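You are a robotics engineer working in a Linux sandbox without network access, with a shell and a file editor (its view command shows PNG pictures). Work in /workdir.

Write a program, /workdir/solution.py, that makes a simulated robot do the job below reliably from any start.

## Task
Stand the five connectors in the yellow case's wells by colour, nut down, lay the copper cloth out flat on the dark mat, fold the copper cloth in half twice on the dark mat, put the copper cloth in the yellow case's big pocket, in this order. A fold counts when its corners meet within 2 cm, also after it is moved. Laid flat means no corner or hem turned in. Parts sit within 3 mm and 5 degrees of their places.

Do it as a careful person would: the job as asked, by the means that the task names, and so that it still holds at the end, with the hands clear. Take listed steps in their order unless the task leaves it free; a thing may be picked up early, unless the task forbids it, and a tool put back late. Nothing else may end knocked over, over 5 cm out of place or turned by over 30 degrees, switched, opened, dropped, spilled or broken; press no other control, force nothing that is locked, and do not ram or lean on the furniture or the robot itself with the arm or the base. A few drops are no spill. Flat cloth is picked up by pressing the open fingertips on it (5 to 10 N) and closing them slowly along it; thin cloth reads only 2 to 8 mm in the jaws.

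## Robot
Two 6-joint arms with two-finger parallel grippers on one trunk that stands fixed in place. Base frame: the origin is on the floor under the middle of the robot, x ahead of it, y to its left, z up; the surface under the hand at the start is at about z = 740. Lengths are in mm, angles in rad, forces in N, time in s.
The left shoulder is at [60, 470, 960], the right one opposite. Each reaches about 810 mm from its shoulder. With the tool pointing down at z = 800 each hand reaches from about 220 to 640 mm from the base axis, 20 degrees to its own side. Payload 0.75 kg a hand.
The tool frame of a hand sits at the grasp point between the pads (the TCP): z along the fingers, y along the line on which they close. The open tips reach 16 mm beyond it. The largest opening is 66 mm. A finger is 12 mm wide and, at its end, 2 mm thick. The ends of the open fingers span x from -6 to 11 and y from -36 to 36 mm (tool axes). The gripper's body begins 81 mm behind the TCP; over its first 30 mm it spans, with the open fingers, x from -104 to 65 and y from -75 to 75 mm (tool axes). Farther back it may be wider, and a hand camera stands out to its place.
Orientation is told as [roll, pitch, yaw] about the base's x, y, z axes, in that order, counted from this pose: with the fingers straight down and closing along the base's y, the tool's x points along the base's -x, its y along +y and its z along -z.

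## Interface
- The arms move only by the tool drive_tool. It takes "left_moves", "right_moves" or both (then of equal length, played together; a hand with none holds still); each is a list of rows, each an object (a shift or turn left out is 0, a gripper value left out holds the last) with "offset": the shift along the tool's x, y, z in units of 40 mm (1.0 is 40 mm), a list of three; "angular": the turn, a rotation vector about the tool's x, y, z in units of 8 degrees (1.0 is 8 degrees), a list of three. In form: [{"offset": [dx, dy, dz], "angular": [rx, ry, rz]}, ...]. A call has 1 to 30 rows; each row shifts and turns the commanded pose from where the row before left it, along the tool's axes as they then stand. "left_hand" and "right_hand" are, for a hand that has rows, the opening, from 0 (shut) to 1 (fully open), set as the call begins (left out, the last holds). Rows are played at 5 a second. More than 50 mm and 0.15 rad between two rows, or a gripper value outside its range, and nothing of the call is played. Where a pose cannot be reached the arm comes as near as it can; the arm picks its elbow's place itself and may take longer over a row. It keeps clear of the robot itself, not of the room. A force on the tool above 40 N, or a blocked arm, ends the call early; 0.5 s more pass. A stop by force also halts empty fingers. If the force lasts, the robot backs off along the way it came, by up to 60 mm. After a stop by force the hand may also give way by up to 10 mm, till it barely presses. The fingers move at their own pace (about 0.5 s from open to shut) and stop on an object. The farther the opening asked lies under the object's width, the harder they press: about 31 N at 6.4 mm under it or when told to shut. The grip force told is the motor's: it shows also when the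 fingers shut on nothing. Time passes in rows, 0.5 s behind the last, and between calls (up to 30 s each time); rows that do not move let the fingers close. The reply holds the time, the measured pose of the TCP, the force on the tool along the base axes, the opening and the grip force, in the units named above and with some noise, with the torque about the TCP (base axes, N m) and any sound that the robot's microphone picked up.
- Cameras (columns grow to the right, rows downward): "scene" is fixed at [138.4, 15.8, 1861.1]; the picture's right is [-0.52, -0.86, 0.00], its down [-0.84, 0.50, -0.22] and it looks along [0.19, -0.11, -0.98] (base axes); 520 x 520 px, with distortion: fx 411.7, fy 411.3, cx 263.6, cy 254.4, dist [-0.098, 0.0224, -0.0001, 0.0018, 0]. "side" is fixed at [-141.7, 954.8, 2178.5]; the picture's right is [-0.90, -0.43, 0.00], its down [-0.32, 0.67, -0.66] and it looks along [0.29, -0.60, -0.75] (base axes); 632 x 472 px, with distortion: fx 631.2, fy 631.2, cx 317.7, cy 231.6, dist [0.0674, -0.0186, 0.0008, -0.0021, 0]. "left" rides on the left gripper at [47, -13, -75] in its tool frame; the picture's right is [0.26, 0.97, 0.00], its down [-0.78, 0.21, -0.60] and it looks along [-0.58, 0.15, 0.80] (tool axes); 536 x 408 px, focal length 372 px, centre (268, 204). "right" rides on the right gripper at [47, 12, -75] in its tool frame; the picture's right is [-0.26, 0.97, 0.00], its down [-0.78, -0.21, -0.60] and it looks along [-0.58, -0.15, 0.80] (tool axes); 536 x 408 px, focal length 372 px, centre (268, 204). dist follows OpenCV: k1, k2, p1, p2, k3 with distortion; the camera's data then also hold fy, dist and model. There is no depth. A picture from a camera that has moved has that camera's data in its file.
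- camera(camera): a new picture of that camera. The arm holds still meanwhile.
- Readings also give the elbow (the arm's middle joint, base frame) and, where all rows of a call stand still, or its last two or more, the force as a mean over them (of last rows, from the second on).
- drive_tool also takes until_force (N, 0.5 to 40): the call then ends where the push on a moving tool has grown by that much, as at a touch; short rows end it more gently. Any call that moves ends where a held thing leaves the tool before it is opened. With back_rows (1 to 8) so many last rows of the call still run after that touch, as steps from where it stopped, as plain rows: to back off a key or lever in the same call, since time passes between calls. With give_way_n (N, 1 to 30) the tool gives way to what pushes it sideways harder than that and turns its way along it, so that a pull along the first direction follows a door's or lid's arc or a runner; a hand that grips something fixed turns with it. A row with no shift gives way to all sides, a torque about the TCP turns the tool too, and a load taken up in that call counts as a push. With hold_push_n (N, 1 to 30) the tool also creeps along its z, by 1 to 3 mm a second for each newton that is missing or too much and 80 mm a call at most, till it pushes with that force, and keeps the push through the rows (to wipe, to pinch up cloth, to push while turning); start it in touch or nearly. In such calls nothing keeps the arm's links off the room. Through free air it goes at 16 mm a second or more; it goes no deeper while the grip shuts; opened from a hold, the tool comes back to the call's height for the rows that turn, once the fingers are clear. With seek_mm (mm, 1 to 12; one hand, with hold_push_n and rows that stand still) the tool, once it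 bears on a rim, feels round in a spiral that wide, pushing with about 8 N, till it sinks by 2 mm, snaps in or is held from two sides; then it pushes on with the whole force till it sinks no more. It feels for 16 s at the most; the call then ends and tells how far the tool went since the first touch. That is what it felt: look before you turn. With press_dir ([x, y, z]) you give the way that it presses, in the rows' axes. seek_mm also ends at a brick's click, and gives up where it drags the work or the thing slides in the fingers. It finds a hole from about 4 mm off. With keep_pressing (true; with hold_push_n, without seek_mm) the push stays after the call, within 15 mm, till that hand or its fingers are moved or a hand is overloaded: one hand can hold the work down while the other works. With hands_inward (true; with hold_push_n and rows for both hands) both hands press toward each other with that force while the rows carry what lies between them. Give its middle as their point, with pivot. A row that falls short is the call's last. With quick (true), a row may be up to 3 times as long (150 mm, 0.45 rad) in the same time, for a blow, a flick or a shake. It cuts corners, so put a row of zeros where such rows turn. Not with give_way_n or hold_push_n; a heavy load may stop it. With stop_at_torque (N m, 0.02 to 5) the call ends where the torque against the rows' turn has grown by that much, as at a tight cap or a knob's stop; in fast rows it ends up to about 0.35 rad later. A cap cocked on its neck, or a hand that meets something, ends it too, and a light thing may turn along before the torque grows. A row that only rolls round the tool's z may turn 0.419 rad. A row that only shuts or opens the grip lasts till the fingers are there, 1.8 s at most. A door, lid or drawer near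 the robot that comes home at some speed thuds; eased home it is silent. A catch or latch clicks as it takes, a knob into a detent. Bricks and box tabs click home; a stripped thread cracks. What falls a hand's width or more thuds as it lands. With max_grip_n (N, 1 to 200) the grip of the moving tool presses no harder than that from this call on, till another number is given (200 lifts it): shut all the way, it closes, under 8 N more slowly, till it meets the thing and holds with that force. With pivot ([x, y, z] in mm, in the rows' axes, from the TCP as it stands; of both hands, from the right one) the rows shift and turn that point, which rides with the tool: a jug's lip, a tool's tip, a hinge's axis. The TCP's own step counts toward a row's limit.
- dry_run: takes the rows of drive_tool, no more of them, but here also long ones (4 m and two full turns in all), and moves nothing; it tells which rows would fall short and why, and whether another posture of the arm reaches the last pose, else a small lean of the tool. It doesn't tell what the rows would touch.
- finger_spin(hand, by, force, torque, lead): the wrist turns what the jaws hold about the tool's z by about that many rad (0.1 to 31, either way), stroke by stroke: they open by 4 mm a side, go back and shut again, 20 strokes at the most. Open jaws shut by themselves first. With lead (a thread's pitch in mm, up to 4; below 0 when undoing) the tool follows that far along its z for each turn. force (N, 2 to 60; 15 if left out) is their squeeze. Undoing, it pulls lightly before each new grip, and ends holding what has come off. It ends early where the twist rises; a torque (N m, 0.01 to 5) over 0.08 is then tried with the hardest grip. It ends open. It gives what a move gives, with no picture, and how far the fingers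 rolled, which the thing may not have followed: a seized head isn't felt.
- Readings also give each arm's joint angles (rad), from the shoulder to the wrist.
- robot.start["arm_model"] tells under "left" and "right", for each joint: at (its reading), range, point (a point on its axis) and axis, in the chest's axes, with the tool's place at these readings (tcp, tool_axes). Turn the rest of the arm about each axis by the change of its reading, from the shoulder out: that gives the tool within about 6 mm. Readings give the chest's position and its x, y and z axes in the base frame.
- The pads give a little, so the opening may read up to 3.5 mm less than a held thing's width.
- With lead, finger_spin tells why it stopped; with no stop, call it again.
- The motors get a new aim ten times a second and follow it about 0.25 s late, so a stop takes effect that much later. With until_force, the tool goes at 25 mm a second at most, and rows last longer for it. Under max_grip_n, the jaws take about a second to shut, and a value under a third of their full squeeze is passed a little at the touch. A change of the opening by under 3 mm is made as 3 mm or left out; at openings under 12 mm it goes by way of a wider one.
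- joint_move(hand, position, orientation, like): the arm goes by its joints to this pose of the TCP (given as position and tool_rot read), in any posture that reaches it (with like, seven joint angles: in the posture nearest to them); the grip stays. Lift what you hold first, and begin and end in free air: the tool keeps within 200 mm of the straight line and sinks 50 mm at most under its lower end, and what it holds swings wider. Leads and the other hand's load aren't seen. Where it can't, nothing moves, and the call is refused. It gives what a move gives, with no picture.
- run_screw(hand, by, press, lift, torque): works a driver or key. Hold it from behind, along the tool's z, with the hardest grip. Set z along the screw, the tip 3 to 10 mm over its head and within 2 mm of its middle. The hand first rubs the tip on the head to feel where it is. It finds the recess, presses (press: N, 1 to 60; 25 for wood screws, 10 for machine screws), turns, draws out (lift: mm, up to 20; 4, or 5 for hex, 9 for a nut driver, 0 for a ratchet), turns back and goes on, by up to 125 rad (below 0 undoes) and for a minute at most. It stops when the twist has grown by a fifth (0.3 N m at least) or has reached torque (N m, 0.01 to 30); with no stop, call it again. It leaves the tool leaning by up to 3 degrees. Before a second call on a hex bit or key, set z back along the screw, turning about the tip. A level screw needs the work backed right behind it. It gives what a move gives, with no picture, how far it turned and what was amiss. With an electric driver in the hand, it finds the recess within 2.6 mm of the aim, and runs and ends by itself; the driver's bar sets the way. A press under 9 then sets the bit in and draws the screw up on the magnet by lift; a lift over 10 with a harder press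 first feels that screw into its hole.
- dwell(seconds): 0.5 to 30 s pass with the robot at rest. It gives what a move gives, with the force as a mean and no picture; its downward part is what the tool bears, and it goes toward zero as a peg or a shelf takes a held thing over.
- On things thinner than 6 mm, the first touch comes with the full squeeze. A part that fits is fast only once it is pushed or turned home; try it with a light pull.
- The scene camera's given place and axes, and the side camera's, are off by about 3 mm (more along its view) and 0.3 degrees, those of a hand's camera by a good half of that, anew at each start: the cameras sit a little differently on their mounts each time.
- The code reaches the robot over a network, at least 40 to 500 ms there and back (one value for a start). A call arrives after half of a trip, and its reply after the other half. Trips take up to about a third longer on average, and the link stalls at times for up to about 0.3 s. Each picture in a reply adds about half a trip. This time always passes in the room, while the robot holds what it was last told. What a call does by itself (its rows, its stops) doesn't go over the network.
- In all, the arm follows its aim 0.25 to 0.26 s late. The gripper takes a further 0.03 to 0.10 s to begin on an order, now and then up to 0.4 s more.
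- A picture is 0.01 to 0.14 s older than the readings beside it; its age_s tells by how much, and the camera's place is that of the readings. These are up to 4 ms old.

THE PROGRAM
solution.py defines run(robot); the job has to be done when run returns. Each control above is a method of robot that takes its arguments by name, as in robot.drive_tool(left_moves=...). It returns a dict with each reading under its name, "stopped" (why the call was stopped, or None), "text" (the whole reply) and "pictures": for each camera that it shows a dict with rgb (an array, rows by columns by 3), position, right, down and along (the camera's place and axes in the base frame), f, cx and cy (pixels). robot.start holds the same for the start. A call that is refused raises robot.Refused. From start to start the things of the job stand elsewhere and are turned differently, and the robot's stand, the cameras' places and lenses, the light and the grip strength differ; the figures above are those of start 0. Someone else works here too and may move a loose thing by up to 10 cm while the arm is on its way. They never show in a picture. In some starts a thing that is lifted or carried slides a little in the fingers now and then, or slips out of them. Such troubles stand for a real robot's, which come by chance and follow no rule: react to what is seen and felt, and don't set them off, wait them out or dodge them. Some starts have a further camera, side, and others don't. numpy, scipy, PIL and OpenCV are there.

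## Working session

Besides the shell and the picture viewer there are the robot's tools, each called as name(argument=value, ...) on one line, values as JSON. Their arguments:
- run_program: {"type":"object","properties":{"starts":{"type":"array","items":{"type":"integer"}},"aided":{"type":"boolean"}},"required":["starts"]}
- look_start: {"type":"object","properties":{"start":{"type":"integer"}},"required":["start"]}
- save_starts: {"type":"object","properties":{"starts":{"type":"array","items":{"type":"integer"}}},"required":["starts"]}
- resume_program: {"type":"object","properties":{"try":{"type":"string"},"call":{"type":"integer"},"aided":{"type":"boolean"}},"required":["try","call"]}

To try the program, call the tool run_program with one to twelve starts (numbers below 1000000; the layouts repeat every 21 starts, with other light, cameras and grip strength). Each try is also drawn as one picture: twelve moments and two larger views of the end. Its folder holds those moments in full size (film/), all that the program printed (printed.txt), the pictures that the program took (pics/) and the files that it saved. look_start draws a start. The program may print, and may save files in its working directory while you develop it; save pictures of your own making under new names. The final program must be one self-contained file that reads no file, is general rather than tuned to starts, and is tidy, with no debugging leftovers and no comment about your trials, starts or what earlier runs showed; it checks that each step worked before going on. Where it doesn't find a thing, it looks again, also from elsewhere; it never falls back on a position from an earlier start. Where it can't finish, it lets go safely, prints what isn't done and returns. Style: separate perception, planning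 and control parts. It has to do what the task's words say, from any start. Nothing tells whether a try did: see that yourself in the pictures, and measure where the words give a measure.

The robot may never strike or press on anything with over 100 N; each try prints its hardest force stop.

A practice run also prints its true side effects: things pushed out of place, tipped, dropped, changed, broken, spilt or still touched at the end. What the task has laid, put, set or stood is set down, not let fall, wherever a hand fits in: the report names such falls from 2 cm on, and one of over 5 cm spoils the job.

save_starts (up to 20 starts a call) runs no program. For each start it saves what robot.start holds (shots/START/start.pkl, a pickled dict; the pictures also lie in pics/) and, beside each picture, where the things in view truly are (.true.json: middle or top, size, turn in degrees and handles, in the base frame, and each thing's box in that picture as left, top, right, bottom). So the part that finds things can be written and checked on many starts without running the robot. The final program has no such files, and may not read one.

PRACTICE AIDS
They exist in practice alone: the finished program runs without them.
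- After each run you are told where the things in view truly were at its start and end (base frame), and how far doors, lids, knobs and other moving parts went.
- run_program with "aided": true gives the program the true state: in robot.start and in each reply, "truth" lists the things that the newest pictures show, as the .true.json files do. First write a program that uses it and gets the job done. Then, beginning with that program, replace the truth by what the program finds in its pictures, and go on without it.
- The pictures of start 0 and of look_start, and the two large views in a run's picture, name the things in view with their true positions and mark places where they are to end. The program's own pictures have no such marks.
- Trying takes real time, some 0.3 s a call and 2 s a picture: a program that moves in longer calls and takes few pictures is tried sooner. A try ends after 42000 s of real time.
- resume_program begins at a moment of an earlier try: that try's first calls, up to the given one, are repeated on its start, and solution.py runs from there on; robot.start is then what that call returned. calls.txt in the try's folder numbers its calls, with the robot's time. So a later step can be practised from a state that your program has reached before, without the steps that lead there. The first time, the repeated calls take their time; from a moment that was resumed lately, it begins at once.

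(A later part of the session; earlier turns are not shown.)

run_program(starts=[234,235,236,237,238,239,240,241,242,243,244,245], aided=true)

```text
start 234: the program ran to its end; ended at 383 s after 271 calls; force stops 0; side effects: none; picture: runs/080_start234/film.png
truly, at the start (base frame, mm): red attenuator middle [417.0, -635.0, 768.0], turned -1.0 degrees; orange attenuator middle [291.0, -512.0, 768.0], turned -87.0 degrees; blue attenuator middle [296.0, -447.0, 768.0], turned 178.0 degrees; white finned load middle [381.0, -587.0, 769.0], turned -72.0 degrees; green stub aerial middle [304.0, -318.0, 780.0], turned 170.0 degrees; copper cloth middle [471.0, 295.0, 761.0], its own corners [[546.0, 360.0, 749.0], [461.0, 302.0, 741.0], [380.0, 218.0, 741.0], [530.0, 288.0, 752.0]], 17% lying open; dark mat top [480.0, -80.0, 742.0], turned -90.0 degrees; yellow case's big pocket top [515.0, -425.0, 744.0], turned -90.0 degrees; yellow case middle [485.0, -425.0, 757.0], turned -90.0 degrees
truly, at the end (base frame, mm): red attenuator middle [373.0, -342.0, 778.0], turned -56.0 degrees; orange attenuator middle [373.0, -384.0, 778.0], turned -87.0 degrees; blue attenuator middle [373.0, -425.0, 778.0], turned 178.0 degrees; white finned load middle [373.0, -472.0, 779.0], turned -72.0 degrees; green stub aerial middle [373.0, -515.0, 790.0], turned -135.0 degrees; copper cloth middle [471.0, 295.0, 761.0], its own corners [[546.0, 360.0, 749.0], [461.0, 302.0, 741.0], [380.0, 218.0, 741.0], [530.0, 288.0, 752.0]], 17% lying open; dark mat top [480.0, -80.0, 742.0], turned -90.0 degrees; yellow case's big pocket top [516.0, -427.0, 744.0], turned -90.0 degrees; yellow case middle [486.0, -427.0, 757.0], turned -90.0 degrees
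sw sb X ! so sr sg ub db db sb END[] t383

start 235: the program ran to its end; ended at 444 s after 286 calls; force stops 0; side effects: none; picture: runs/080_start235/film.png
truly, at the start (base frame, mm): red attenuator middle [281.0, -480.0, 768.0], turned -136.0 degrees; orange attenuator middle [445.0, -532.0, 768.0], turned -56.0 degrees; blue attenuator middle [289.0, -280.0, 768.0], turned -80.0 degrees; white finned load middle [378.0, -529.0, 769.0], turned -111.0 degrees; green stub aerial middle [286.0, -369.0, 780.0], turned -108.0 degrees; copper cloth middle [451.0, 274.0, 759.0], its own corners [[503.0, 358.0, 750.0], [448.0, 287.0, 741.0], [364.0, 184.0, 741.0], [534.0, 336.0, 741.0]], 24% lying open; dark mat top [480.0, -30.0, 742.0], turned -90.0 degrees; yellow case's big pocket top [515.0, -375.0, 744.0], turned -90.0 degrees; yellow case middle [485.0, -375.0, 757.0], turned -90.0 degrees
truly, at the end (base frame, mm): red attenuator middle [374.0, -289.0, 778.0], turned -137.0 degrees; orange attenuator middle [373.0, -330.0, 778.0], turned 30.0 degrees; blue attenuator middle [374.0, -371.0, 778.0], turned -120.0 degrees; white finned load middle [373.0, -418.0, 779.0], turned -110.0 degrees; green stub aerial middle [372.0, -461.0, 790.0], turned -43.0 degrees; copper cloth middle [451.0, 274.0, 759.0], its own corners [[503.0, 358.0, 750.0], [448.0, 287.0, 741.0], [364.0, 184.0, 741.0], [534.0, 336.0, 741.0]], 24% lying open; dark mat top [480.0, -30.0, 742.0], turned -90.0 degrees; yellow case's big pocket top [517.0, -375.0, 744.0], turned -90.0 degrees; yellow case middle [486.0, -375.0, 757.0], turned -90.0 degrees
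sw sb X ! so X ! sr sg ub db db sb so END[] t443

start 236: the program ran to its end; ended at 824 s after 426 calls; force stops 0; side effects: none; picture: runs/080_start236/film.png
truly, at the start (base frame, mm): red attenuator middle [241.0, -361.0, 768.0], turned -16.0 degrees; orange attenuator middle [259.0, -409.0, 768.0], turned -100.0 degrees; blue attenuator middle [241.0, -274.0, 768.0], turned -85.0 degrees; white finned load middle [241.0, -494.0, 769.0], turned 85.0 degrees; green stub aerial middle [238.0, -315.0, 780.0], turned -85.0 degrees; copper cloth middle [439.0, 307.0, 761.0], its own corners [[519.0, 359.0, 741.0], [435.0, 323.0, 741.0], [351.0, 230.0, 741.0], [489.0, 298.0, 741.0]], 19% lying open; dark mat top [430.0, -30.0, 742.0], turned -90.0 degrees; yellow case's big pocket top [465.0, -375.0, 744.0], turned -90.0 degrees; yellow case middle [435.0, -375.0, 757.0], turned -90.0 degrees; leaflet middle [751.0, -135.0, 873.0], turned -89.0 degrees
truly, at the end (base frame, mm): red attenuator middle [206.0, -349.0, 750.0], turned 76.0 degrees; orange attenuator middle [320.0, -333.0, 778.0], turned -139.0 degrees; blue attenuator middle [320.0, -374.0, 778.0], turned -76.0 degrees; white finned load middle [320.0, -421.0, 779.0], turned 87.0 degrees; green stub aerial middle [320.0, -464.0, 790.0], turned -176.0 degrees; copper cloth middle [439.0, 307.0, 761.0], its own corners [[519.0, 359.0, 741.0], [435.0, 323.0, 741.0], [351.0, 230.0, 741.0], [489.0, 298.0, 741.0]], 19% lying open; dark mat top [430.0, -30.0, 742.0], turned -90.0 degrees; yellow case's big pocket top [463.0, -376.0, 744.0], turned -89.0 degrees; yellow case middle [433.0, -376.0, 757.0], turned -89.0 degrees
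sw sb so X ! ur ! sg uo do do so ur ! ur ! ur ! TIME t824

start 237: the program ran to its end; ended at 610 s after 327 calls; force stops 0; side effects: kit stub on the floor; picture: runs/080_start237/film.png
truly, at the start (base frame, mm): red attenuator middle [363.0, -630.0, 768.0], turned 31.0 degrees; orange attenuator middle [332.0, -526.0, 768.0], turned -166.0 degrees; blue attenuator middle [253.0, -270.0, 768.0], turned -111.0 degrees; white finned load middle [235.0, -417.0, 769.0], turned 37.0 degrees; green stub aerial middle [257.0, -331.0, 780.0], turned -91.0 degrees; copper cloth middle [365.0, 285.0, 761.0], its own corners [[471.0, 327.0, 760.0], [373.0, 290.0, 741.0], [246.0, 245.0, 741.0], [435.0, 310.0, 766.0]], 21% lying open; dark mat top [430.0, -30.0, 742.0], turned -90.0 degrees; yellow case's big pocket top [465.0, -375.0, 744.0], turned -90.0 degrees; yellow case middle [435.0, -375.0, 757.0], turned -90.0 degrees
truly, at the end (base frame, mm): red attenuator middle [321.0, -290.0, 778.0], turned 143.0 degrees; orange attenuator middle [322.0, -330.0, 778.0], turned -82.0 degrees; blue attenuator middle [321.0, -371.0, 778.0], turned -43.0 degrees; white finned load middle [321.0, -419.0, 779.0], turned 39.0 degrees; green stub aerial middle [56.0, -367.0, 9.0], turned 101.0 degrees; copper cloth middle [365.0, 285.0, 761.0], its own corners [[471.0, 327.0, 760.0], [373.0, 290.0, 741.0], [246.0, 245.0, 741.0], [435.0, 310.0, 766.0]], 21% lying open; dark mat top [430.0, -30.0, 742.0], turned -90.0 degrees; yellow case's big pocket top [465.0, -375.0, 744.0], turned -90.0 degrees; yellow case middle [434.0, -375.0, 757.0], turned -90.0 degrees
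sw sb so sr sg X ! END['green'] t610

start 238: the program ran to its end; ended at 468 s after 284 calls; force stops 0; side effects: none; picture: runs/080_start238/film.png
truly, at the start (base frame, mm): red attenuator middle [283.0, -481.0, 768.0], turned 99.0 degrees; orange attenuator middle [291.0, -554.0, 768.0], turned 72.0 degrees; blue attenuator middle [290.0, -317.0, 768.0], turned 33.0 degrees; white finned load middle [342.0, -613.0, 769.0], turned 69.0 degrees; green stub aerial middle [286.0, -374.0, 780.0], turned -111.0 degrees; copper cloth middle [446.0, 298.0, 762.0], its own corners [[522.0, 363.0, 744.0], [443.0, 302.0, 741.0], [377.0, 201.0, 741.0], [520.0, 336.0, 742.0]], 19% lying open; dark mat top [480.0, -80.0, 742.0], turned -90.0 degrees; yellow case's big pocket top [515.0, -425.0, 744.0], turned -90.0 degrees; yellow case middle [485.0, -425.0, 757.0], turned -90.0 degrees
truly, at the end (base frame, mm): red attenuator middle [373.0, -339.0, 778.0], turned 122.0 degrees; orange attenuator middle [372.0, -380.0, 778.0], turned 149.0 degrees; blue attenuator middle [372.0, -421.0, 778.0], turned 64.0 degrees; white finned load middle [372.0, -468.0, 779.0], turned 71.0 degrees; green stub aerial middle [372.0, -512.0, 790.0], turned -44.0 degrees; copper cloth middle [446.0, 298.0, 762.0], its own corners [[522.0, 363.0, 744.0], [443.0, 302.0, 741.0], [377.0, 201.0, 741.0], [520.0, 336.0, 742.0]], 19% lying open; dark mat top [480.0, -80.0, 742.0], turned -90.0 degrees; yellow case's big pocket top [515.0, -425.0, 744.0], turned -90.0 degrees; yellow case middle [485.0, -425.0, 757.0], turned -90.0 degrees
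sw sb so X ! sr X ! sg so ur dr ! ur dr sr END[] t467

start 239: the program ran to its end; ended at 541 s after 279 calls; force stops 0; side effects: none; picture: runs/080_start239/film.png
truly, at the start (base frame, mm): red attenuator middle [316.0, -553.0, 768.0], turned 145.0 degrees; orange attenuator middle [228.0, -382.0, 768.0], turned -102.0 degrees; blue attenuator middle [251.0, -270.0, 768.0], turned -72.0 degrees; white finned load middle [248.0, -507.0, 769.0], turned -63.0 degrees; green stub aerial middle [252.0, -315.0, 780.0], turned -121.0 degrees; copper cloth middle [384.0, 288.0, 761.0], its own corners [[430.0, 375.0, 753.0], [382.0, 299.0, 741.0], [318.0, 186.0, 741.0], [440.0, 307.0, 748.0]], 20% lying open; dark mat top [430.0, -30.0, 742.0], turned -90.0 degrees; yellow case's big pocket top [465.0, -375.0, 744.0], turned -90.0 degrees; yellow case middle [435.0, -375.0, 757.0], turned -90.0 degrees
truly, at the end (base frame, mm): red attenuator middle [322.0, -289.0, 778.0], turned 149.0 degrees; orange attenuator middle [322.0, -330.0, 778.0], turned -16.0 degrees; blue attenuator middle [322.0, -372.0, 778.0], turned -74.0 degrees; white finned load middle [322.0, -419.0, 779.0], turned -2.0 degrees; green stub aerial middle [322.0, -461.0, 790.0], turned -59.0 degrees; copper cloth middle [384.0, 288.0, 761.0], its own corners [[430.0, 375.0, 753.0], [382.0, 299.0, 741.0], [318.0, 186.0, 741.0], [440.0, 307.0, 748.0]], 20% lying open; dark mat top [430.0, -30.0, 742.0], turned -90.0 degrees; yellow case's big pocket top [465.0, -375.0, 744.0], turned -90.0 degrees; yellow case middle [435.0, -375.0, 757.0], turned -90.0 degrees
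sw X ! uw dw dw sw sb so X ! sr sg so END[] t540

start 240: the program ran to its end; ended at 802 s after 417 calls; force stops 0; side effects: none; picture: runs/080_start240/film.png
truly, at the start (base frame, mm): red attenuator middle [290.0, -597.0, 768.0], turned -3.0 degrees; orange attenuator middle [230.0, -367.0, 768.0], turned 110.0 degrees; blue attenuator middle [242.0, -275.0, 768.0], turned -104.0 degrees; white finned load middle [339.0, -549.0, 769.0], turned -81.0 degrees; green stub aerial middle [232.0, -324.0, 780.0], turned -106.0 degrees; copper cloth middle [467.0, 310.0, 759.0], its own corners [[514.0, 401.0, 744.0], [465.0, 325.0, 741.0], [407.0, 204.0, 741.0], [538.0, 373.0, 741.0]], 23% lying open; dark mat top [430.0, -30.0, 742.0], turned -90.0 degrees; yellow case's big pocket top [465.0, -375.0, 744.0], turned -90.0 degrees; yellow case middle [435.0, -375.0, 757.0], turned -90.0 degrees
truly, at the end (base frame, mm): red attenuator middle [322.0, -289.0, 778.0], turned -3.0 degrees; orange attenuator middle [221.0, -347.0, 750.0], turned 9.0 degrees; blue attenuator middle [322.0, -371.0, 778.0], turned -131.0 degrees; white finned load middle [322.0, -417.0, 779.0], turned -79.0 degrees; green stub aerial middle [323.0, -460.0, 790.0], turned 44.0 degrees; copper cloth middle [467.0, 310.0, 759.0], its own corners [[514.0, 401.0, 744.0], [465.0, 325.0, 741.0], [407.0, 204.0, 741.0], [538.0, 373.0, 741.0]], 23% lying open; dark mat top [430.0, -30.0, 742.0], turned -90.0 degrees; yellow case's big pocket top [466.0, -374.0, 744.0], turned -90.0 degrees
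sw sb X ! so X ! sr ug dg dg sg ub db db sb uo ! uo ! uo ! uo ! TIME t801

start 241: the program ran to its end; ended at 521 s after 316 calls; force stops 0; side effects: none; picture: runs/080_start241/film.png
truly, at the start (base frame, mm): red attenuator middle [260.0, -393.0, 768.0], turned -94.0 degrees; orange attenuator middle [312.0, -530.0, 768.0], turned 177.0 degrees; blue attenuator middle [239.0, -267.0, 768.0], turned -89.0 degrees; white finned load middle [295.0, -594.0, 769.0], turned 68.0 degrees; green stub aerial middle [258.0, -348.0, 780.0], turned -85.0 degrees; copper cloth middle [457.0, 287.0, 759.0], its own corners [[514.0, 366.0, 754.0], [463.0, 298.0, 741.0], [391.0, 175.0, 743.0], [511.0, 325.0, 747.0]], 21% lying open; dark mat top [430.0, -30.0, 742.0], turned -90.0 degrees; yellow case's big pocket top [465.0, -375.0, 744.0], turned -90.0 degrees; yellow case middle [435.0, -375.0, 757.0], turned -90.0 degrees
truly, at the end (base frame, mm): red attenuator middle [323.0, -289.0, 778.0], turned -95.0 degrees; orange attenuator middle [323.0, -331.0, 778.0], turned -53.0 degrees; blue attenuator middle [323.0, -372.0, 778.0], turned -88.0 degrees; white finned load middle [323.0, -418.0, 779.0], turned 70.0 degrees; green stub aerial middle [323.0, -462.0, 790.0], turned -88.0 degrees; copper cloth middle [457.0, 287.0, 759.0], its own corners [[514.0, 366.0, 754.0], [463.0, 298.0, 741.0], [391.0, 175.0, 743.0], [511.0, 325.0, 747.0]], 21% lying open; dark mat top [430.0, -30.0, 742.0], turned -90.0 degrees; yellow case's big pocket top [466.0, -375.0, 744.0], turned -90.0 degrees; yellow case middle [436.0, -375.0, 757.0], turned -90.0 degrees
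sw X ! sb so X ! sr sg uw dw dw sw uo do do so END[] t520

start 242: the program ran to its end; ended at 833 s after 370 calls; force stops 3, the hardest at 54 N; side effects: none; picture: runs/080_start242/film.png
truly, at the start (base frame, mm): red attenuator middle [337.0, -535.0, 768.0], turned -47.0 degrees; orange attenuator middle [243.0, -434.0, 768.0], turned 10.0 degrees; blue attenuator middle [241.0, -276.0, 768.0], turned -82.0 degrees; white finned load middle [252.0, -500.0, 769.0], turned -94.0 degrees; green stub aerial middle [251.0, -335.0, 780.0], turned -102.0 degrees; copper cloth middle [482.0, 248.0, 759.0], its own corners [[527.0, 341.0, 746.0], [482.0, 265.0, 741.0], [417.0, 141.0, 743.0], [543.0, 295.0, 741.0]], 22% lying open; dark mat top [430.0, -30.0, 742.0], turned -90.0 degrees; yellow case's big pocket top [465.0, -375.0, 744.0], turned -90.0 degrees; yellow case middle [435.0, -375.0, 757.0], turned -90.0 degrees
truly, at the end (base frame, mm): red attenuator middle [302.0, -371.0, 782.0], turned 3.0 degrees; orange attenuator middle [208.0, -423.0, 750.0], turned -113.0 degrees; blue attenuator middle [322.0, -370.0, 778.0], turned 1.0 degrees; white finned load middle [322.0, -416.0, 779.0], turned -96.0 degrees; green stub aerial middle [322.0, -459.0, 790.0], turned -26.0 degrees; copper cloth middle [482.0, 248.0, 759.0], its own corners [[527.0, 341.0, 746.0], [482.0, 265.0, 741.0], [417.0, 141.0, 743.0], [543.0, 295.0, 741.0]], 22% lying open; dark mat top [430.0, -30.0, 742.0], turned -90.0 degrees; yellow case's big pocket top [466.0, -374.0, 744.0], turned -90.0 degrees; yellow case middle [435.0, -373.0, 757.0], turned -90.0 degrees
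sw sb so X ! sr X ! ur ! sg ur ! uo ! ur ! uo ! TIME t832

start 243: the program ran to its end; ended at 791 s after 395 calls; force stops 0; side effects: kit stub on the floor; picture: runs/080_start243/film.png
truly, at the start (base frame, mm): red attenuator middle [469.0, -589.0, 768.0], turned -82.0 degrees; orange attenuator middle [304.0, -462.0, 768.0], turned -127.0 degrees; blue attenuator middle [280.0, -304.0, 768.0], turned -98.0 degrees; white finned load middle [301.0, -533.0, 769.0], turned 56.0 degrees; green stub aerial middle [291.0, -406.0, 780.0], turned -31.0 degrees; copper cloth middle [393.0, 267.0, 758.0], its own corners [[489.0, 307.0, 744.0], [394.0, 281.0, 741.0], [291.0, 200.0, 741.0], [455.0, 246.0, 741.0]], 21% lying open; dark mat top [480.0, -30.0, 742.0], turned -90.0 degrees; yellow case's big pocket top [515.0, -375.0, 744.0], turned -90.0 degrees; yellow case middle [485.0, -375.0, 757.0], turned -90.0 degrees
truly, at the end (base frame, mm): red attenuator middle [372.0, -291.0, 778.0], turned 18.0 degrees; orange attenuator middle [372.0, -332.0, 778.0], turned -124.0 degrees; blue attenuator middle [372.0, -372.0, 778.0], turned -139.0 degrees; white finned load middle [372.0, -420.0, 779.0], turned 55.0 degrees; green stub aerial middle [47.0, -400.0, 9.0], turned 80.0 degrees; copper cloth middle [393.0, 267.0, 758.0], its own corners [[489.0, 307.0, 744.0], [394.0, 281.0, 741.0], [291.0, 200.0, 741.0], [455.0, 246.0, 741.0]], 21% lying open; dark mat top [480.0, -30.0, 742.0], turned -90.0 degrees; yellow case's big pocket top [516.0, -375.0, 744.0], turned -90.0 degrees; yellow case middle [485.0, -375.0, 757.0], turned -90.0 degrees
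sw sb X ! so sr sg X ! ub db db sb END['green'] t790

start 244: the program ran to its end; ended at 1275 s after 505 calls; force stops 5, the hardest at 59 N; side effects: kit stub on the floor; picture: runs/080_start244/film.png
truly, at the start (base frame, mm): red attenuator middle [382.0, -639.0, 768.0], turned 45.0 degrees; orange attenuator middle [238.0, -474.0, 768.0], turned -114.0 degrees; blue attenuator middle [256.0, -267.0, 768.0], turned -92.0 degrees; white finned load middle [406.0, -537.0, 769.0], turned 21.0 degrees; green stub aerial middle [242.0, -375.0, 780.0], turned -101.0 degrees; copper cloth middle [429.0, 324.0, 758.0], its own corners [[467.0, 413.0, 741.0], [422.0, 339.0, 741.0], [369.0, 225.0, 741.0], [512.0, 363.0, 742.0]], 22% lying open; dark mat top [430.0, -30.0, 742.0], turned -90.0 degrees; yellow case's big pocket top [465.0, -375.0, 744.0], turned -90.0 degrees; yellow case middle [435.0, -375.0, 757.0], turned -90.0 degrees
truly, at the end (base frame, mm): red attenuator middle [327.0, -282.0, 778.0], turned 159.0 degrees; orange attenuator middle [327.0, -323.0, 778.0], turned -36.0 degrees; blue attenuator middle [326.0, -364.0, 778.0], turned -93.0 degrees; white finned load middle [325.0, -510.0, 756.0], turned 91.0 degrees; green stub aerial middle [191.0, -400.0, 9.0], turned -92.0 degrees; copper cloth middle [429.0, 324.0, 758.0], its own corners [[467.0, 413.0, 741.0], [422.0, 339.0, 741.0], [369.0, 225.0, 741.0], [512.0, 363.0, 742.0]], 22% lying open; dark mat top [430.0, -30.0, 742.0], turned -90.0 degrees; yellow case's big pocket top [470.0, -369.0, 744.0], turned -91.0 degrees; yellow case middle [439.0, -368.0, 757.0], turned -91.0 degrees
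sw X ! sb so sr sg X ! uw ! uw ! uw ! uw ! uw ! TIME t1274

start 245: the program ran to its end; ended at 836 s after 447 calls; force stops 1, the hardest at 56 N; side effects: kit load on the floor; picture: runs/080_start245/film.png
truly, at the start (base frame, mm): red attenuator middle [244.0, -377.0, 768.0], turned -74.0 degrees; orange attenuator middle [248.0, -592.0, 768.0], turned -97.0 degrees; blue attenuator middle [243.0, -326.0, 768.0], turned -105.0 degrees; white finned load middle [352.0, -581.0, 769.0], turned -120.0 degrees; green stub aerial middle [245.0, -510.0, 780.0], turned 135.0 degrees; copper cloth middle [427.0, 292.0, 763.0], its own corners [[503.0, 345.0, 752.0], [426.0, 291.0, 741.0], [346.0, 194.0, 741.0], [490.0, 332.0, 756.0]], 19% lying open; dark mat top [430.0, -80.0, 742.0], turned -90.0 degrees; yellow case's big pocket top [465.0, -425.0, 744.0], turned -90.0 degrees; yellow case middle [435.0, -425.0, 757.0], turned -90.0 degrees
truly, at the end (base frame, mm): red attenuator middle [324.0, -343.0, 778.0], turned -76.0 degrees; orange attenuator middle [324.0, -384.0, 778.0], turned -107.0 degrees; blue attenuator middle [322.0, -425.0, 778.0], turned -108.0 degrees; white finned load middle [327.0, -627.0, 16.0], turned 68.0 degrees; green stub aerial middle [322.0, -515.0, 790.0], turned 174.0 degrees; copper cloth middle [427.0, 292.0, 763.0], its own corners [[503.0, 345.0, 752.0], [426.0, 291.0, 741.0], [346.0, 194.0, 741.0], [490.0, 332.0, 756.0]], 19% lying open; dark mat top [430.0, -80.0, 742.0], turned -90.0 degrees; yellow case's big pocket top [466.0, -431.0, 744.0], turned -91.0 degrees; yellow case middle [436.0, -430.0, 757.0], turned -91.0 degrees
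sw X ! sb so X ! sr sg ! dg sg sw ! uo do do so END['white'] t835
```

```bash
cd /workdir; ls; ls src dev | head -200; wc -l src/*
```

```text
dev
mont.py
old
pics
runs
shots
solution.py
src
start0
sum.py
sum.txt
dev:
base0.py
build.py
c2.py
c3.py
c4.py
c5.py
c6.py
c7.py
c8.py
c9.py
close.pkl
common.py
e1.py
e10.py
e11.py
e12.py
e13.py
e14.py
e15.py
e16.py
e17.py
e18.py
e19.py
e2.py
e20.py
e3.py
e30.py
e31.py
e32.py
e33.py
e34.py
e4.py
e40.py
e41.py
e42.py
e43.py
e44.py
e45.py
e46.py
e5.py
e50.py
e51.py
e52.py
e53.py
e6.py
e60.py
e7.py
e70.py
e71.py
e72.py
e8.py
e9.py
ed.py
edit1.py
edit2.py
f2.pkl
fake.py
harness.py
lib.py
lint.py
mm.py
old2_35_cloth.py
old2_80_cloth.py
old_80_cloth.py
p1.py
p2.py
p3.py
p4.py
p76.py
p77.py
p78.py
p79.py
p80.py
p81.py
r46.pkl
res.sh
src_v1
t1.py
t10.py
t100.py
t101.py
t102.py
t103.py
t104.py
t105.py
t106.py
t107.py
t108.py
t109.py
t11.py
t110.py
t111.py
t112.py
t113.py
t114.py
t115.py
t116.py
t117.py
t118.py
t12.py
t120.py
t121.py
t122.py
t123.py
t124.py
t125.py
t13.py
t14.py
t15.py
t16.py
t17.py
t18.py
t19.py
t2.py
t20.py
t21.py
t22.py
t23.py
t24.py
t25.py
t26.py
t27.py
t28.py
t29.py
t3.py
t30.py
t31.py
t32.py
t33.py
t34.py
t35.py
t36.py
t37.py
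t38.py
t39.py
t4.py
t40.py
t41.py
t42.py
t43.py
t44.py
t45.py
t46.py
t47.py
t48.py
t49.py
t5.py
t50.py
t51.py
t52.py
t53.py
t54.py
t55.py
t56.py
t57.py
t58.py
t59.py
t6.py
t60.py
t61.py
t62.py
t63.py
t64.py
t65.py
t66.py
t67.py
t68.py
t69.py
t7.py
t70.py
t71.py
t72.py
t73.py
t74.py
t75.py
t76.py
t77.py
t78.py
t79.py
t8.py
t80.py
t81.py
t82.py
t83.py
t84.py
t85.py
t86.py
t87.py
t88.py
t89.py
t9.py
t90.py
t91.py
t92.py
t93.py
t94.py
t95.py
t96.py
t97.py
   275 src/10_geometry.py
   395 src/20_vision.py
   239 src/30_connectors.py
   256 src/35_cloth.py
   229 src/40_planning.py
   145 src/50_control.py
   106 src/60_survey.py
   348 src/70_seating.py
   632 src/80_cloth.py
   138 src/90_packing.py
  2763 total
```

```bash
cd /workdir; cat src/70_seating.py
```

```text
# ======================================================================================
# Control: the connectors
# ======================================================================================

class Seating:
    """Stands the connectors in their wells with the right hand."""

    HAND = "right"
    HOVER_Z = 872.0
    MOST_STEPS = 36
    # Places to look from: offset in the case's frame, yaw (degrees).
    LOOKOUTS = [((-215, 50), 0), ((-200, -130), 0), ((-110, -190), -20), ((-170, -30), -60),
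                ((-170, -30), 60), ((-230, 110), 50), ((-210, -220), -40), ((-20, -170), 20),
                ((-90, 20), 0), ((-150, 170), 20), ((-160, 260), 70), ((-20, 190), 30),
                ((20, -40), 0), ((-130, -290), -60), ((-215, -170), 90), ((-215, 120), -90),
                ((-190, 170), 120), ((-190, -140), -120)]
    # Places for setting a connector down, the best first: x, and y from the mat's middle.
    SPARE_PLACES = np.array([(395, -85), (380, 40), (515, -105), (370, -20)])
    # The lean with which a lying connector is taken; turned upright, it leaves the hand leaning the other way.
    RIGHTING_LEAN, ROOM = 47 * DEG, 120.0
    # How far the hand hovers toward its camera's side, so that all of a lying connector is in the picture.
    INTO_VIEW = 25.0

    def __init__(self, job):
        self.job, self.rig, self.arm = job, job.rig, job.rig.arms[self.HAND]
        self.loose = {}
        self.seated = set()
        self.held = None

    def well(self, connector):
        return placed(self.job.case, WELLS[connector.name])

    def posts(self, but):
        """What stands in the way, as rows of [x, y, top, radius]."""
        walls = Outline.box(CASE_HALF, CASE_RIM_Z, 70, 0, 0).at(self.job.case).points
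        pocket_edge = np.linspace(SQUARE[0], SQUARE[3], 50) * POCKET_HALF + POCKET_MIDDLE
        step = at_height(placed(self.job.case, pocket_edge), RING_Z)
        posts = [[*point, 1.0] for point in np.vstack([walls, step])]
        for name, other in CONNECTORS.items():
            if other is not but and name in self.seated:
                posts += other.posts(frame(np.eye(3), at_height(self.well(other), WELL_FLOOR_Z)))
            elif other is not but and name in self.loose:
                posts += other.posts(self.loose[name][0])
        return np.array(posts)

    def glide(self, *poses, **options):
        if self.rig.glide({self.HAND: poses}, **options) not in (None, OUT_OF_REACH):
            raise Setback("the hand was stopped on its way")

    def go_over(self, goal, **options):
        """Takes the empty hand to a pose above everything on the table, rising first."""
        now = self.rig.pose(self.HAND)
        above = raised(goal, max(0, self.HOVER_Z - 10 - goal[2]))
        self.glide(raised(now, max(0, min(above[2], 900) - now[2])), above, goal, rest=1, **options)

    def look(self):
        """A picture from the hand. If it shows the wells, it also tells where the case has slid to."""
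        view = self.rig.look(self.HAND)
        case = case_near(view, self.job.case)
        if case is not None:
            self.job.case = case
        return view, case is not None

    def note(self, view, thorough):
        """Takes from a picture where the connectors are that are not yet known to be seated."""
        for name in sorted(set(CONNECTORS) - self.seated):
            connector = CONNECTORS[name]
            if connector.in_well(view, self.well(connector)) is not None:
                self.seated.add(name)
                self.loose.pop(name, None)
                continue
            found = connector.find(view, self.job.mat, self.job.case, thorough)
            if found and found[1] > self.loose.get(name, (None, 0))[1]:
                self.loose[name] = found

    def look_round(self, sure, thorough=False):
        """Looks from one place after another till that share of each connector's edges has shown."""
        self.loose = {}
        for offset, yaw in self.LOOKOUTS:
            lookout = self.arm.reaching(placed(self.job.case, offset), 970, yaw * DEG)
            self.go_over(lookout, pace=45, gaps={self.HAND: FULL_GAP})
            self.note(self.look()[0], thorough)
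            if sum(share > sure for _, share in self.loose.values()) + len(self.seated) == len(CONNECTORS):
                break

    def spot(self, connector):
        """Looks again at a loose connector. Gives its frame."""
        view, last_seen = self.rig.look(self.HAND), self.loose.pop(connector.name)[0]
        if posture(last_seen) != STANDING and connector.in_well(view, self.well(connector)) is not None:
            self.seated.add(connector.name)
            raise Setback(f"the {connector.name} connector is in its well already")
        found = best_of(connector.near(view, last_seen, 30), connector.find(view, self.job.mat, self.job.case, True))
        if found:
            self.loose[connector.name] = found
        if not found or (posture(found[0]) == STANDING) != (posture(last_seen) == STANDING):
            raise Setback(f"the {connector.name} connector is not as it was")
        return found[0]

    def look_down_on(self, connector):
        """Looks at a lying connector from where all of it shows. Gives its frame."""
        xy = connector.middle(self.loose[connector.name][0])[:2]
        yaw = self.arm.bearing(xy)
        self.go_over(self.arm.reaching(xy - 55 * way(yaw), 875, yaw), pace=40, gaps={self.HAND: FULL_GAP})
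        return self.spot(connector)

    def glimpse(self, connector):
        """The frame of a loose connector from over its grip. A lying one may show too little there to tell."""
        last_seen = self.loose[connector.name]
        if posture(last_seen[0]) == STANDING:
            return self.spot(connector)
        self.loose[connector.name] = connector.near(self.rig.look(self.HAND), last_seen[0], 9) or last_seen
        return self.loose[connector.name][0]

    def pick_up(self, connector, gap, plan):
        """Grips a loose connector in the pose that plan gives for its frame."""
        rig, hand = self.rig, self.HAND
        where = self.loose[connector.name][0]
        for _ in range(4):
            grip = plan(where)
            if grip is None:
                raise Setback(f"the {connector.name} connector is out of reach")
            hover = backed(grip, self.HOVER_Z - grip[2])
            if posture(where) != STANDING:
                hover[:3] += self.INTO_VIEW * frame_of(grip)[:3, 0]
            self.go_over(hover, pace=40, gaps={hand: FULL_GAP})
            before, where = where, self.glimpse(connector)
            if norm(connector.middle(where) - connector.middle(before)) < 6:
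                break
        grip[:2] += (connector.middle(where) - connector.middle(before))[:2]
        clear = max(post[2] for post in connector.posts(where)) + TIP + 12 - grip[2]
        self.glide(backed(grip, clear + 10), pace=12, gaps={hand: gap}, heed=0.5)
        rig.descend({hand: grip}, [clear], backed)
        before, where = where, self.glimpse(connector)
        if norm(connector.middle(where) - connector.middle(before)) > 7:
            raise Setback(f"the {connector.name} connector has been moved")
        grip[:2] += (connector.middle(where) - connector.middle(before))[:2]
        rig.descend({hand: grip}, np.linspace(clear, 0, 5)[1:], backed)
        rig.still([hand], 4, gaps={hand: 0}, max_grip_n=200)
        if posture(where) == STANDING:
            where = frame(turn(grip[3] * UP), where[:3, 3])
        self.held = np.linalg.inv(rig.tool(hand)) @ where
        self.held[1, 3] -= connector.middle(self.held)[1]
        del self.loose[connector.name]
        self.check_hold(connector)

    def check_hold(self, connector):
        if self.rig.gap(self.HAND) < connector.radius:
            self.held = None
            raise Setback(f"the {connector.name} connector is not in the fingers")

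    def lowest(self, connector, p):
        """The height of the held connector's lowest point when the hand has that pose."""
        where = frame_of(p) @ self.held
        return min(moved(where, [0 * UP, connector.length * UP])[:, 2]) - connector.radius * norm(where[:2, 2])

    def carry(self, connector, goal):
        """Carries the connector, as low and as far from the bench's edge as it safely can, to over the goal."""
        rig, hand, posts = self.rig, self.HAND, self.posts(connector)
        where, lifted = rig.tool(hand) @ self.held, raised(rig.pose(hand), 18)
        inland = off_the_edge(lifted, np.array(connector.posts(where)), rig.gap(hand), posts, self.job.mat)
        via, height = low_path(inland[:2], goal[:2], posts, connector.radius)
        if not connector.upright(where):
            height = posts[:, 2].max() + 25
        start, end = (raised(p, height - self.lowest(connector, p)) for p in (inland, goal))
        self.glide(*[lifted, inland] * int(inland[0] > lifted[0]), raised(start, 6), pace=12)
        if rig.pose(hand)[2] < start[2] - 5:
            rig.settle({hand: raised(start, 6)})
        between = (start + end) / 2
        self.glide(np.r_[via, between[2:]], end, pace=20, rest=1)
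        self.check_hold(connector)

    def let_go(self, gap):
        """Opens and draws the fingers back."""
        self.rig.still([self.HAND], 3, gaps={self.HAND: gap})
        self.held = None
        now = self.rig.pose(self.HAND)
        self.glide(backed(now, 55), raised(backed(now, 55), max(0, self.HOVER_Z - backed(now, 55)[2])), pace=25, rest=1)

    def spare_pose(self, connector, upright):
        """The pose that has the held connector on a free spot of the mat; if lying, so that it can be stood up."""
        posts = self.posts(connector)
        spots = at_height(self.SPARE_PLACES + (0, self.job.mat[1]), MAT_Z)
        for spot in sorted(spots, key=lambda spot: -min(norm(posts[:, :2] - spot[:2]).min(), self.ROOM)):
            where = frame(np.eye(3), spot) if upright else connector.lying(spot, 0.0)
            goal = resting_pose(self.arm, connector, self.held, where, posts)
            if goal is not None:
                return goal
        raise Setback("there is no place to set the connector down")

    def set_down(self, connector):
        """Stands the held connector on the mat, or lays it there if the hand would have to lean too far."""
        goal = self.spare_pose(connector, self.held[2, 2] < -0.65)
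        self.carry(connector, goal)
        self.glide(raised(goal, 28), pace=12)
        self.rig.descend({self.HAND: goal}, [18, 9, 3, -2])
        self.loose[connector.name] = (frame_of(goal) @ self.held, 0.5)
        self.let_go(2 * connector.radius + 24)

    def stand_up(self, connector):
        """Stands a connector up, if need be after laying it where the leaning hand has room."""
        gap, posts = 2 * connector.radius + 14, self.posts(connector)

        def leaning(where):
            return lying_grip(self.arm, connector, where, gap, posts, [self.RIGHTING_LEAN])

        def steep(where):
            return lying_grip(self.arm, connector, where, gap, posts, np.arange(-0.4, 0.41, 0.1))

        where = self.look_down_on(connector)
        cramped = norm(posts[:, :2] - connector.middle(where)[:2]).min() < self.ROOM
        if cramped or posture(where) == ASKEW or leaning(where) is None:
            self.pick_up(connector, gap, steep)
            self.set_down(connector)
            if posture(self.look_down_on(connector)) != LYING:
                return
        self.pick_up(connector, gap + 6, leaning)
        self.set_down(connector)

    def over_well(self, connector, yaw):
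        """The hand's pose, at that yaw, that has the nut upright at the mouth of the well."""
        poses = holding_poses(self.arm, self.held, frame(np.eye(3), at_height(self.well(connector), RING_Z)))
        return min(poses, key=lambda p: abs(p[3] - yaw))

    def aim(self, connector):
        """Looks at the held connector and at the wells."""
        self.check_hold(connector)
        view, wells_show = self.look()
        held = connector.held(view, self.held)
        self.held = self.held if held is None else held
        if held is None or (view.tool @ held)[2, 2] < np.cos(14 * DEG):
            raise Setback(f"the {connector.name} connector has turned in the fingers")
        if not wells_show:
            raise Setback("the wells are not where they were")

    def depth(self):
        return RING_Z - (self.rig.tool(self.HAND) @ self.held)[2, 3]

    def line_up(self, connector, yaw):
        """Brings the nut to just above the well's mouth. Gives the pose at the mouth."""
        rig, hand = self.rig, self.HAND
        for tries_left in (2, 1, 0):
            heights = [height for height in (50, 36, 26, 18) if height < 3 - self.depth()]
            rig.descend({hand: self.over_well(connector, yaw)}, heights[-3:])
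            self.aim(connector)
            mouth = self.over_well(connector, yaw)
            rig.descend({hand: mouth}, [12, 7, 3])
            if norm(rig.pose(hand)[:2] - mouth[:2]) < 1.5 or not tries_left:
                break
            self.glide(raised(mouth, 30), pace=15, heed=0.0)
        return mouth

    def press_home(self):
        """Pushes lightly till the nut sinks no more; at the rim it feels for the hole. Gives whether it is home."""
        depth, sought = self.depth(), False
        for _ in range(8):
            self.rig.still([self.HAND], 5, hold_push_n=5)
            before, depth = depth, self.depth()
            if depth - before < 1:
                if depth > 8 or sought:
                    break
                sought = True
                self.rig.still([self.HAND], 3, hold_push_n=6, seek_mm=4)
        return depth > 18

    def put_in(self, connector):
        """Carries the connector to its well, lowers it to the floor and lets go."""
        rig, hand, gap = self.rig, self.HAND, 2 * connector.radius + 14
        now, posts = rig.pose(hand), self.posts(connector)
        seats = holding_poses(self.arm, self.held, frame(np.eye(3), at_height(self.well(connector), WELL_FLOOR_Z)))
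        bearing = self.arm.bearing(self.well(connector))
        seats = [p for p in seats if abs(p[3] - bearing) < 1.8]
        seat = roomiest(self.arm, seats, gap, posts, lambda p: 2 * abs(p[3] - now[3]))
        if seat is None:
            raise Setback("the wells are out of reach")
        self.carry(connector, seat)
        for _ in range(3):
            mouth = self.line_up(connector, seat[3])
            rig.descend({hand: mouth}, [-3])
            if self.press_home():
                self.check_hold(connector)
                return self.let_go(gap)
            self.glide(raised(mouth, 42), pace=12)
        raise Setback(f"the {connector.name} connector does not go into its well")

    def seat(self, connector):
        gap, posts = 2 * connector.radius + 18, self.posts(connector)
        self.pick_up(connector, gap, lambda where: standing_grip(self.arm, connector, where[:3, 3], gap, posts))
        self.put_in(connector)
        self.rig.still([self.HAND], 1, gaps={self.HAND: FULL_GAP})
        view = self.look()[0]
        if connector.in_well(view, self.well(connector)) is None:
            raise Setback(f"the {connector.name} connector is not to be seen in its well")
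        self.seated.add(connector.name)

    def recover(self, connector, thorough):
        """Sets down what the hand still holds; if thorough, or if the connector is lost, looks where everything is."""
        try:
            if self.held is not None:
                self.check_hold(connector)
                self.set_down(connector)
        except Setback:
            pass
        self.let_go(min(FULL_GAP, self.rig.gap(self.HAND) + 12))
        self.job.find_landmarks()
        if thorough or connector.name not in self.loose:
            self.look_round(0.7, thorough)

    def urgency(self, name):
        """Connectors that lie over the wells come first, then those that stand where others are set down."""
        where = self.loose[name][0]
        floor = support_z(CONNECTORS[name].middle(where), self.job.mat, self.job.case)
        if posture(where) == STANDING:
            return 1.2 * (floor == MAT_Z and where[1, 3] > self.job.mat[1] - 130)
        return 1.4 * (floor == RING_Z)

    def seat_all(self):
        failures, searches = dict.fromkeys(CONNECTORS, 0), 0
        for _ in range(self.MOST_STEPS):
            missing = [name for name in CONNECTORS if name not in self.seated and failures[name] < 6]
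            waiting = [name for name in missing if name in self.loose]
            if not missing or (not waiting and searches == 3):
                break
            waiting.sort(key=lambda name: failures[name] - self.urgency(name))
            connector = CONNECTORS[(waiting or missing)[0]]
            try:
                if waiting:
                    step = self.seat if posture(self.loose[connector.name][0]) == STANDING else self.stand_up
                    self.job.report(f"{step.__name__} {connector.name}")
                    step(connector)
                else:
                    searches += 1
                    self.look_round(0.65, searches > 1)
            except Setback as trouble:
                self.job.report(trouble)
                failures[connector.name] += 1
                self.recover(connector, failures[connector.name] % 2 == 0)

    def run(self):
        """Gives the names of the connectors that a last look does not show in their wells."""
        for _ in range(2):
            self.seat_all()
            self.seated.clear()
            self.look_round(0.65)
            if not self.loose:
                break
        return sorted(set(CONNECTORS) - self.seated)
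```

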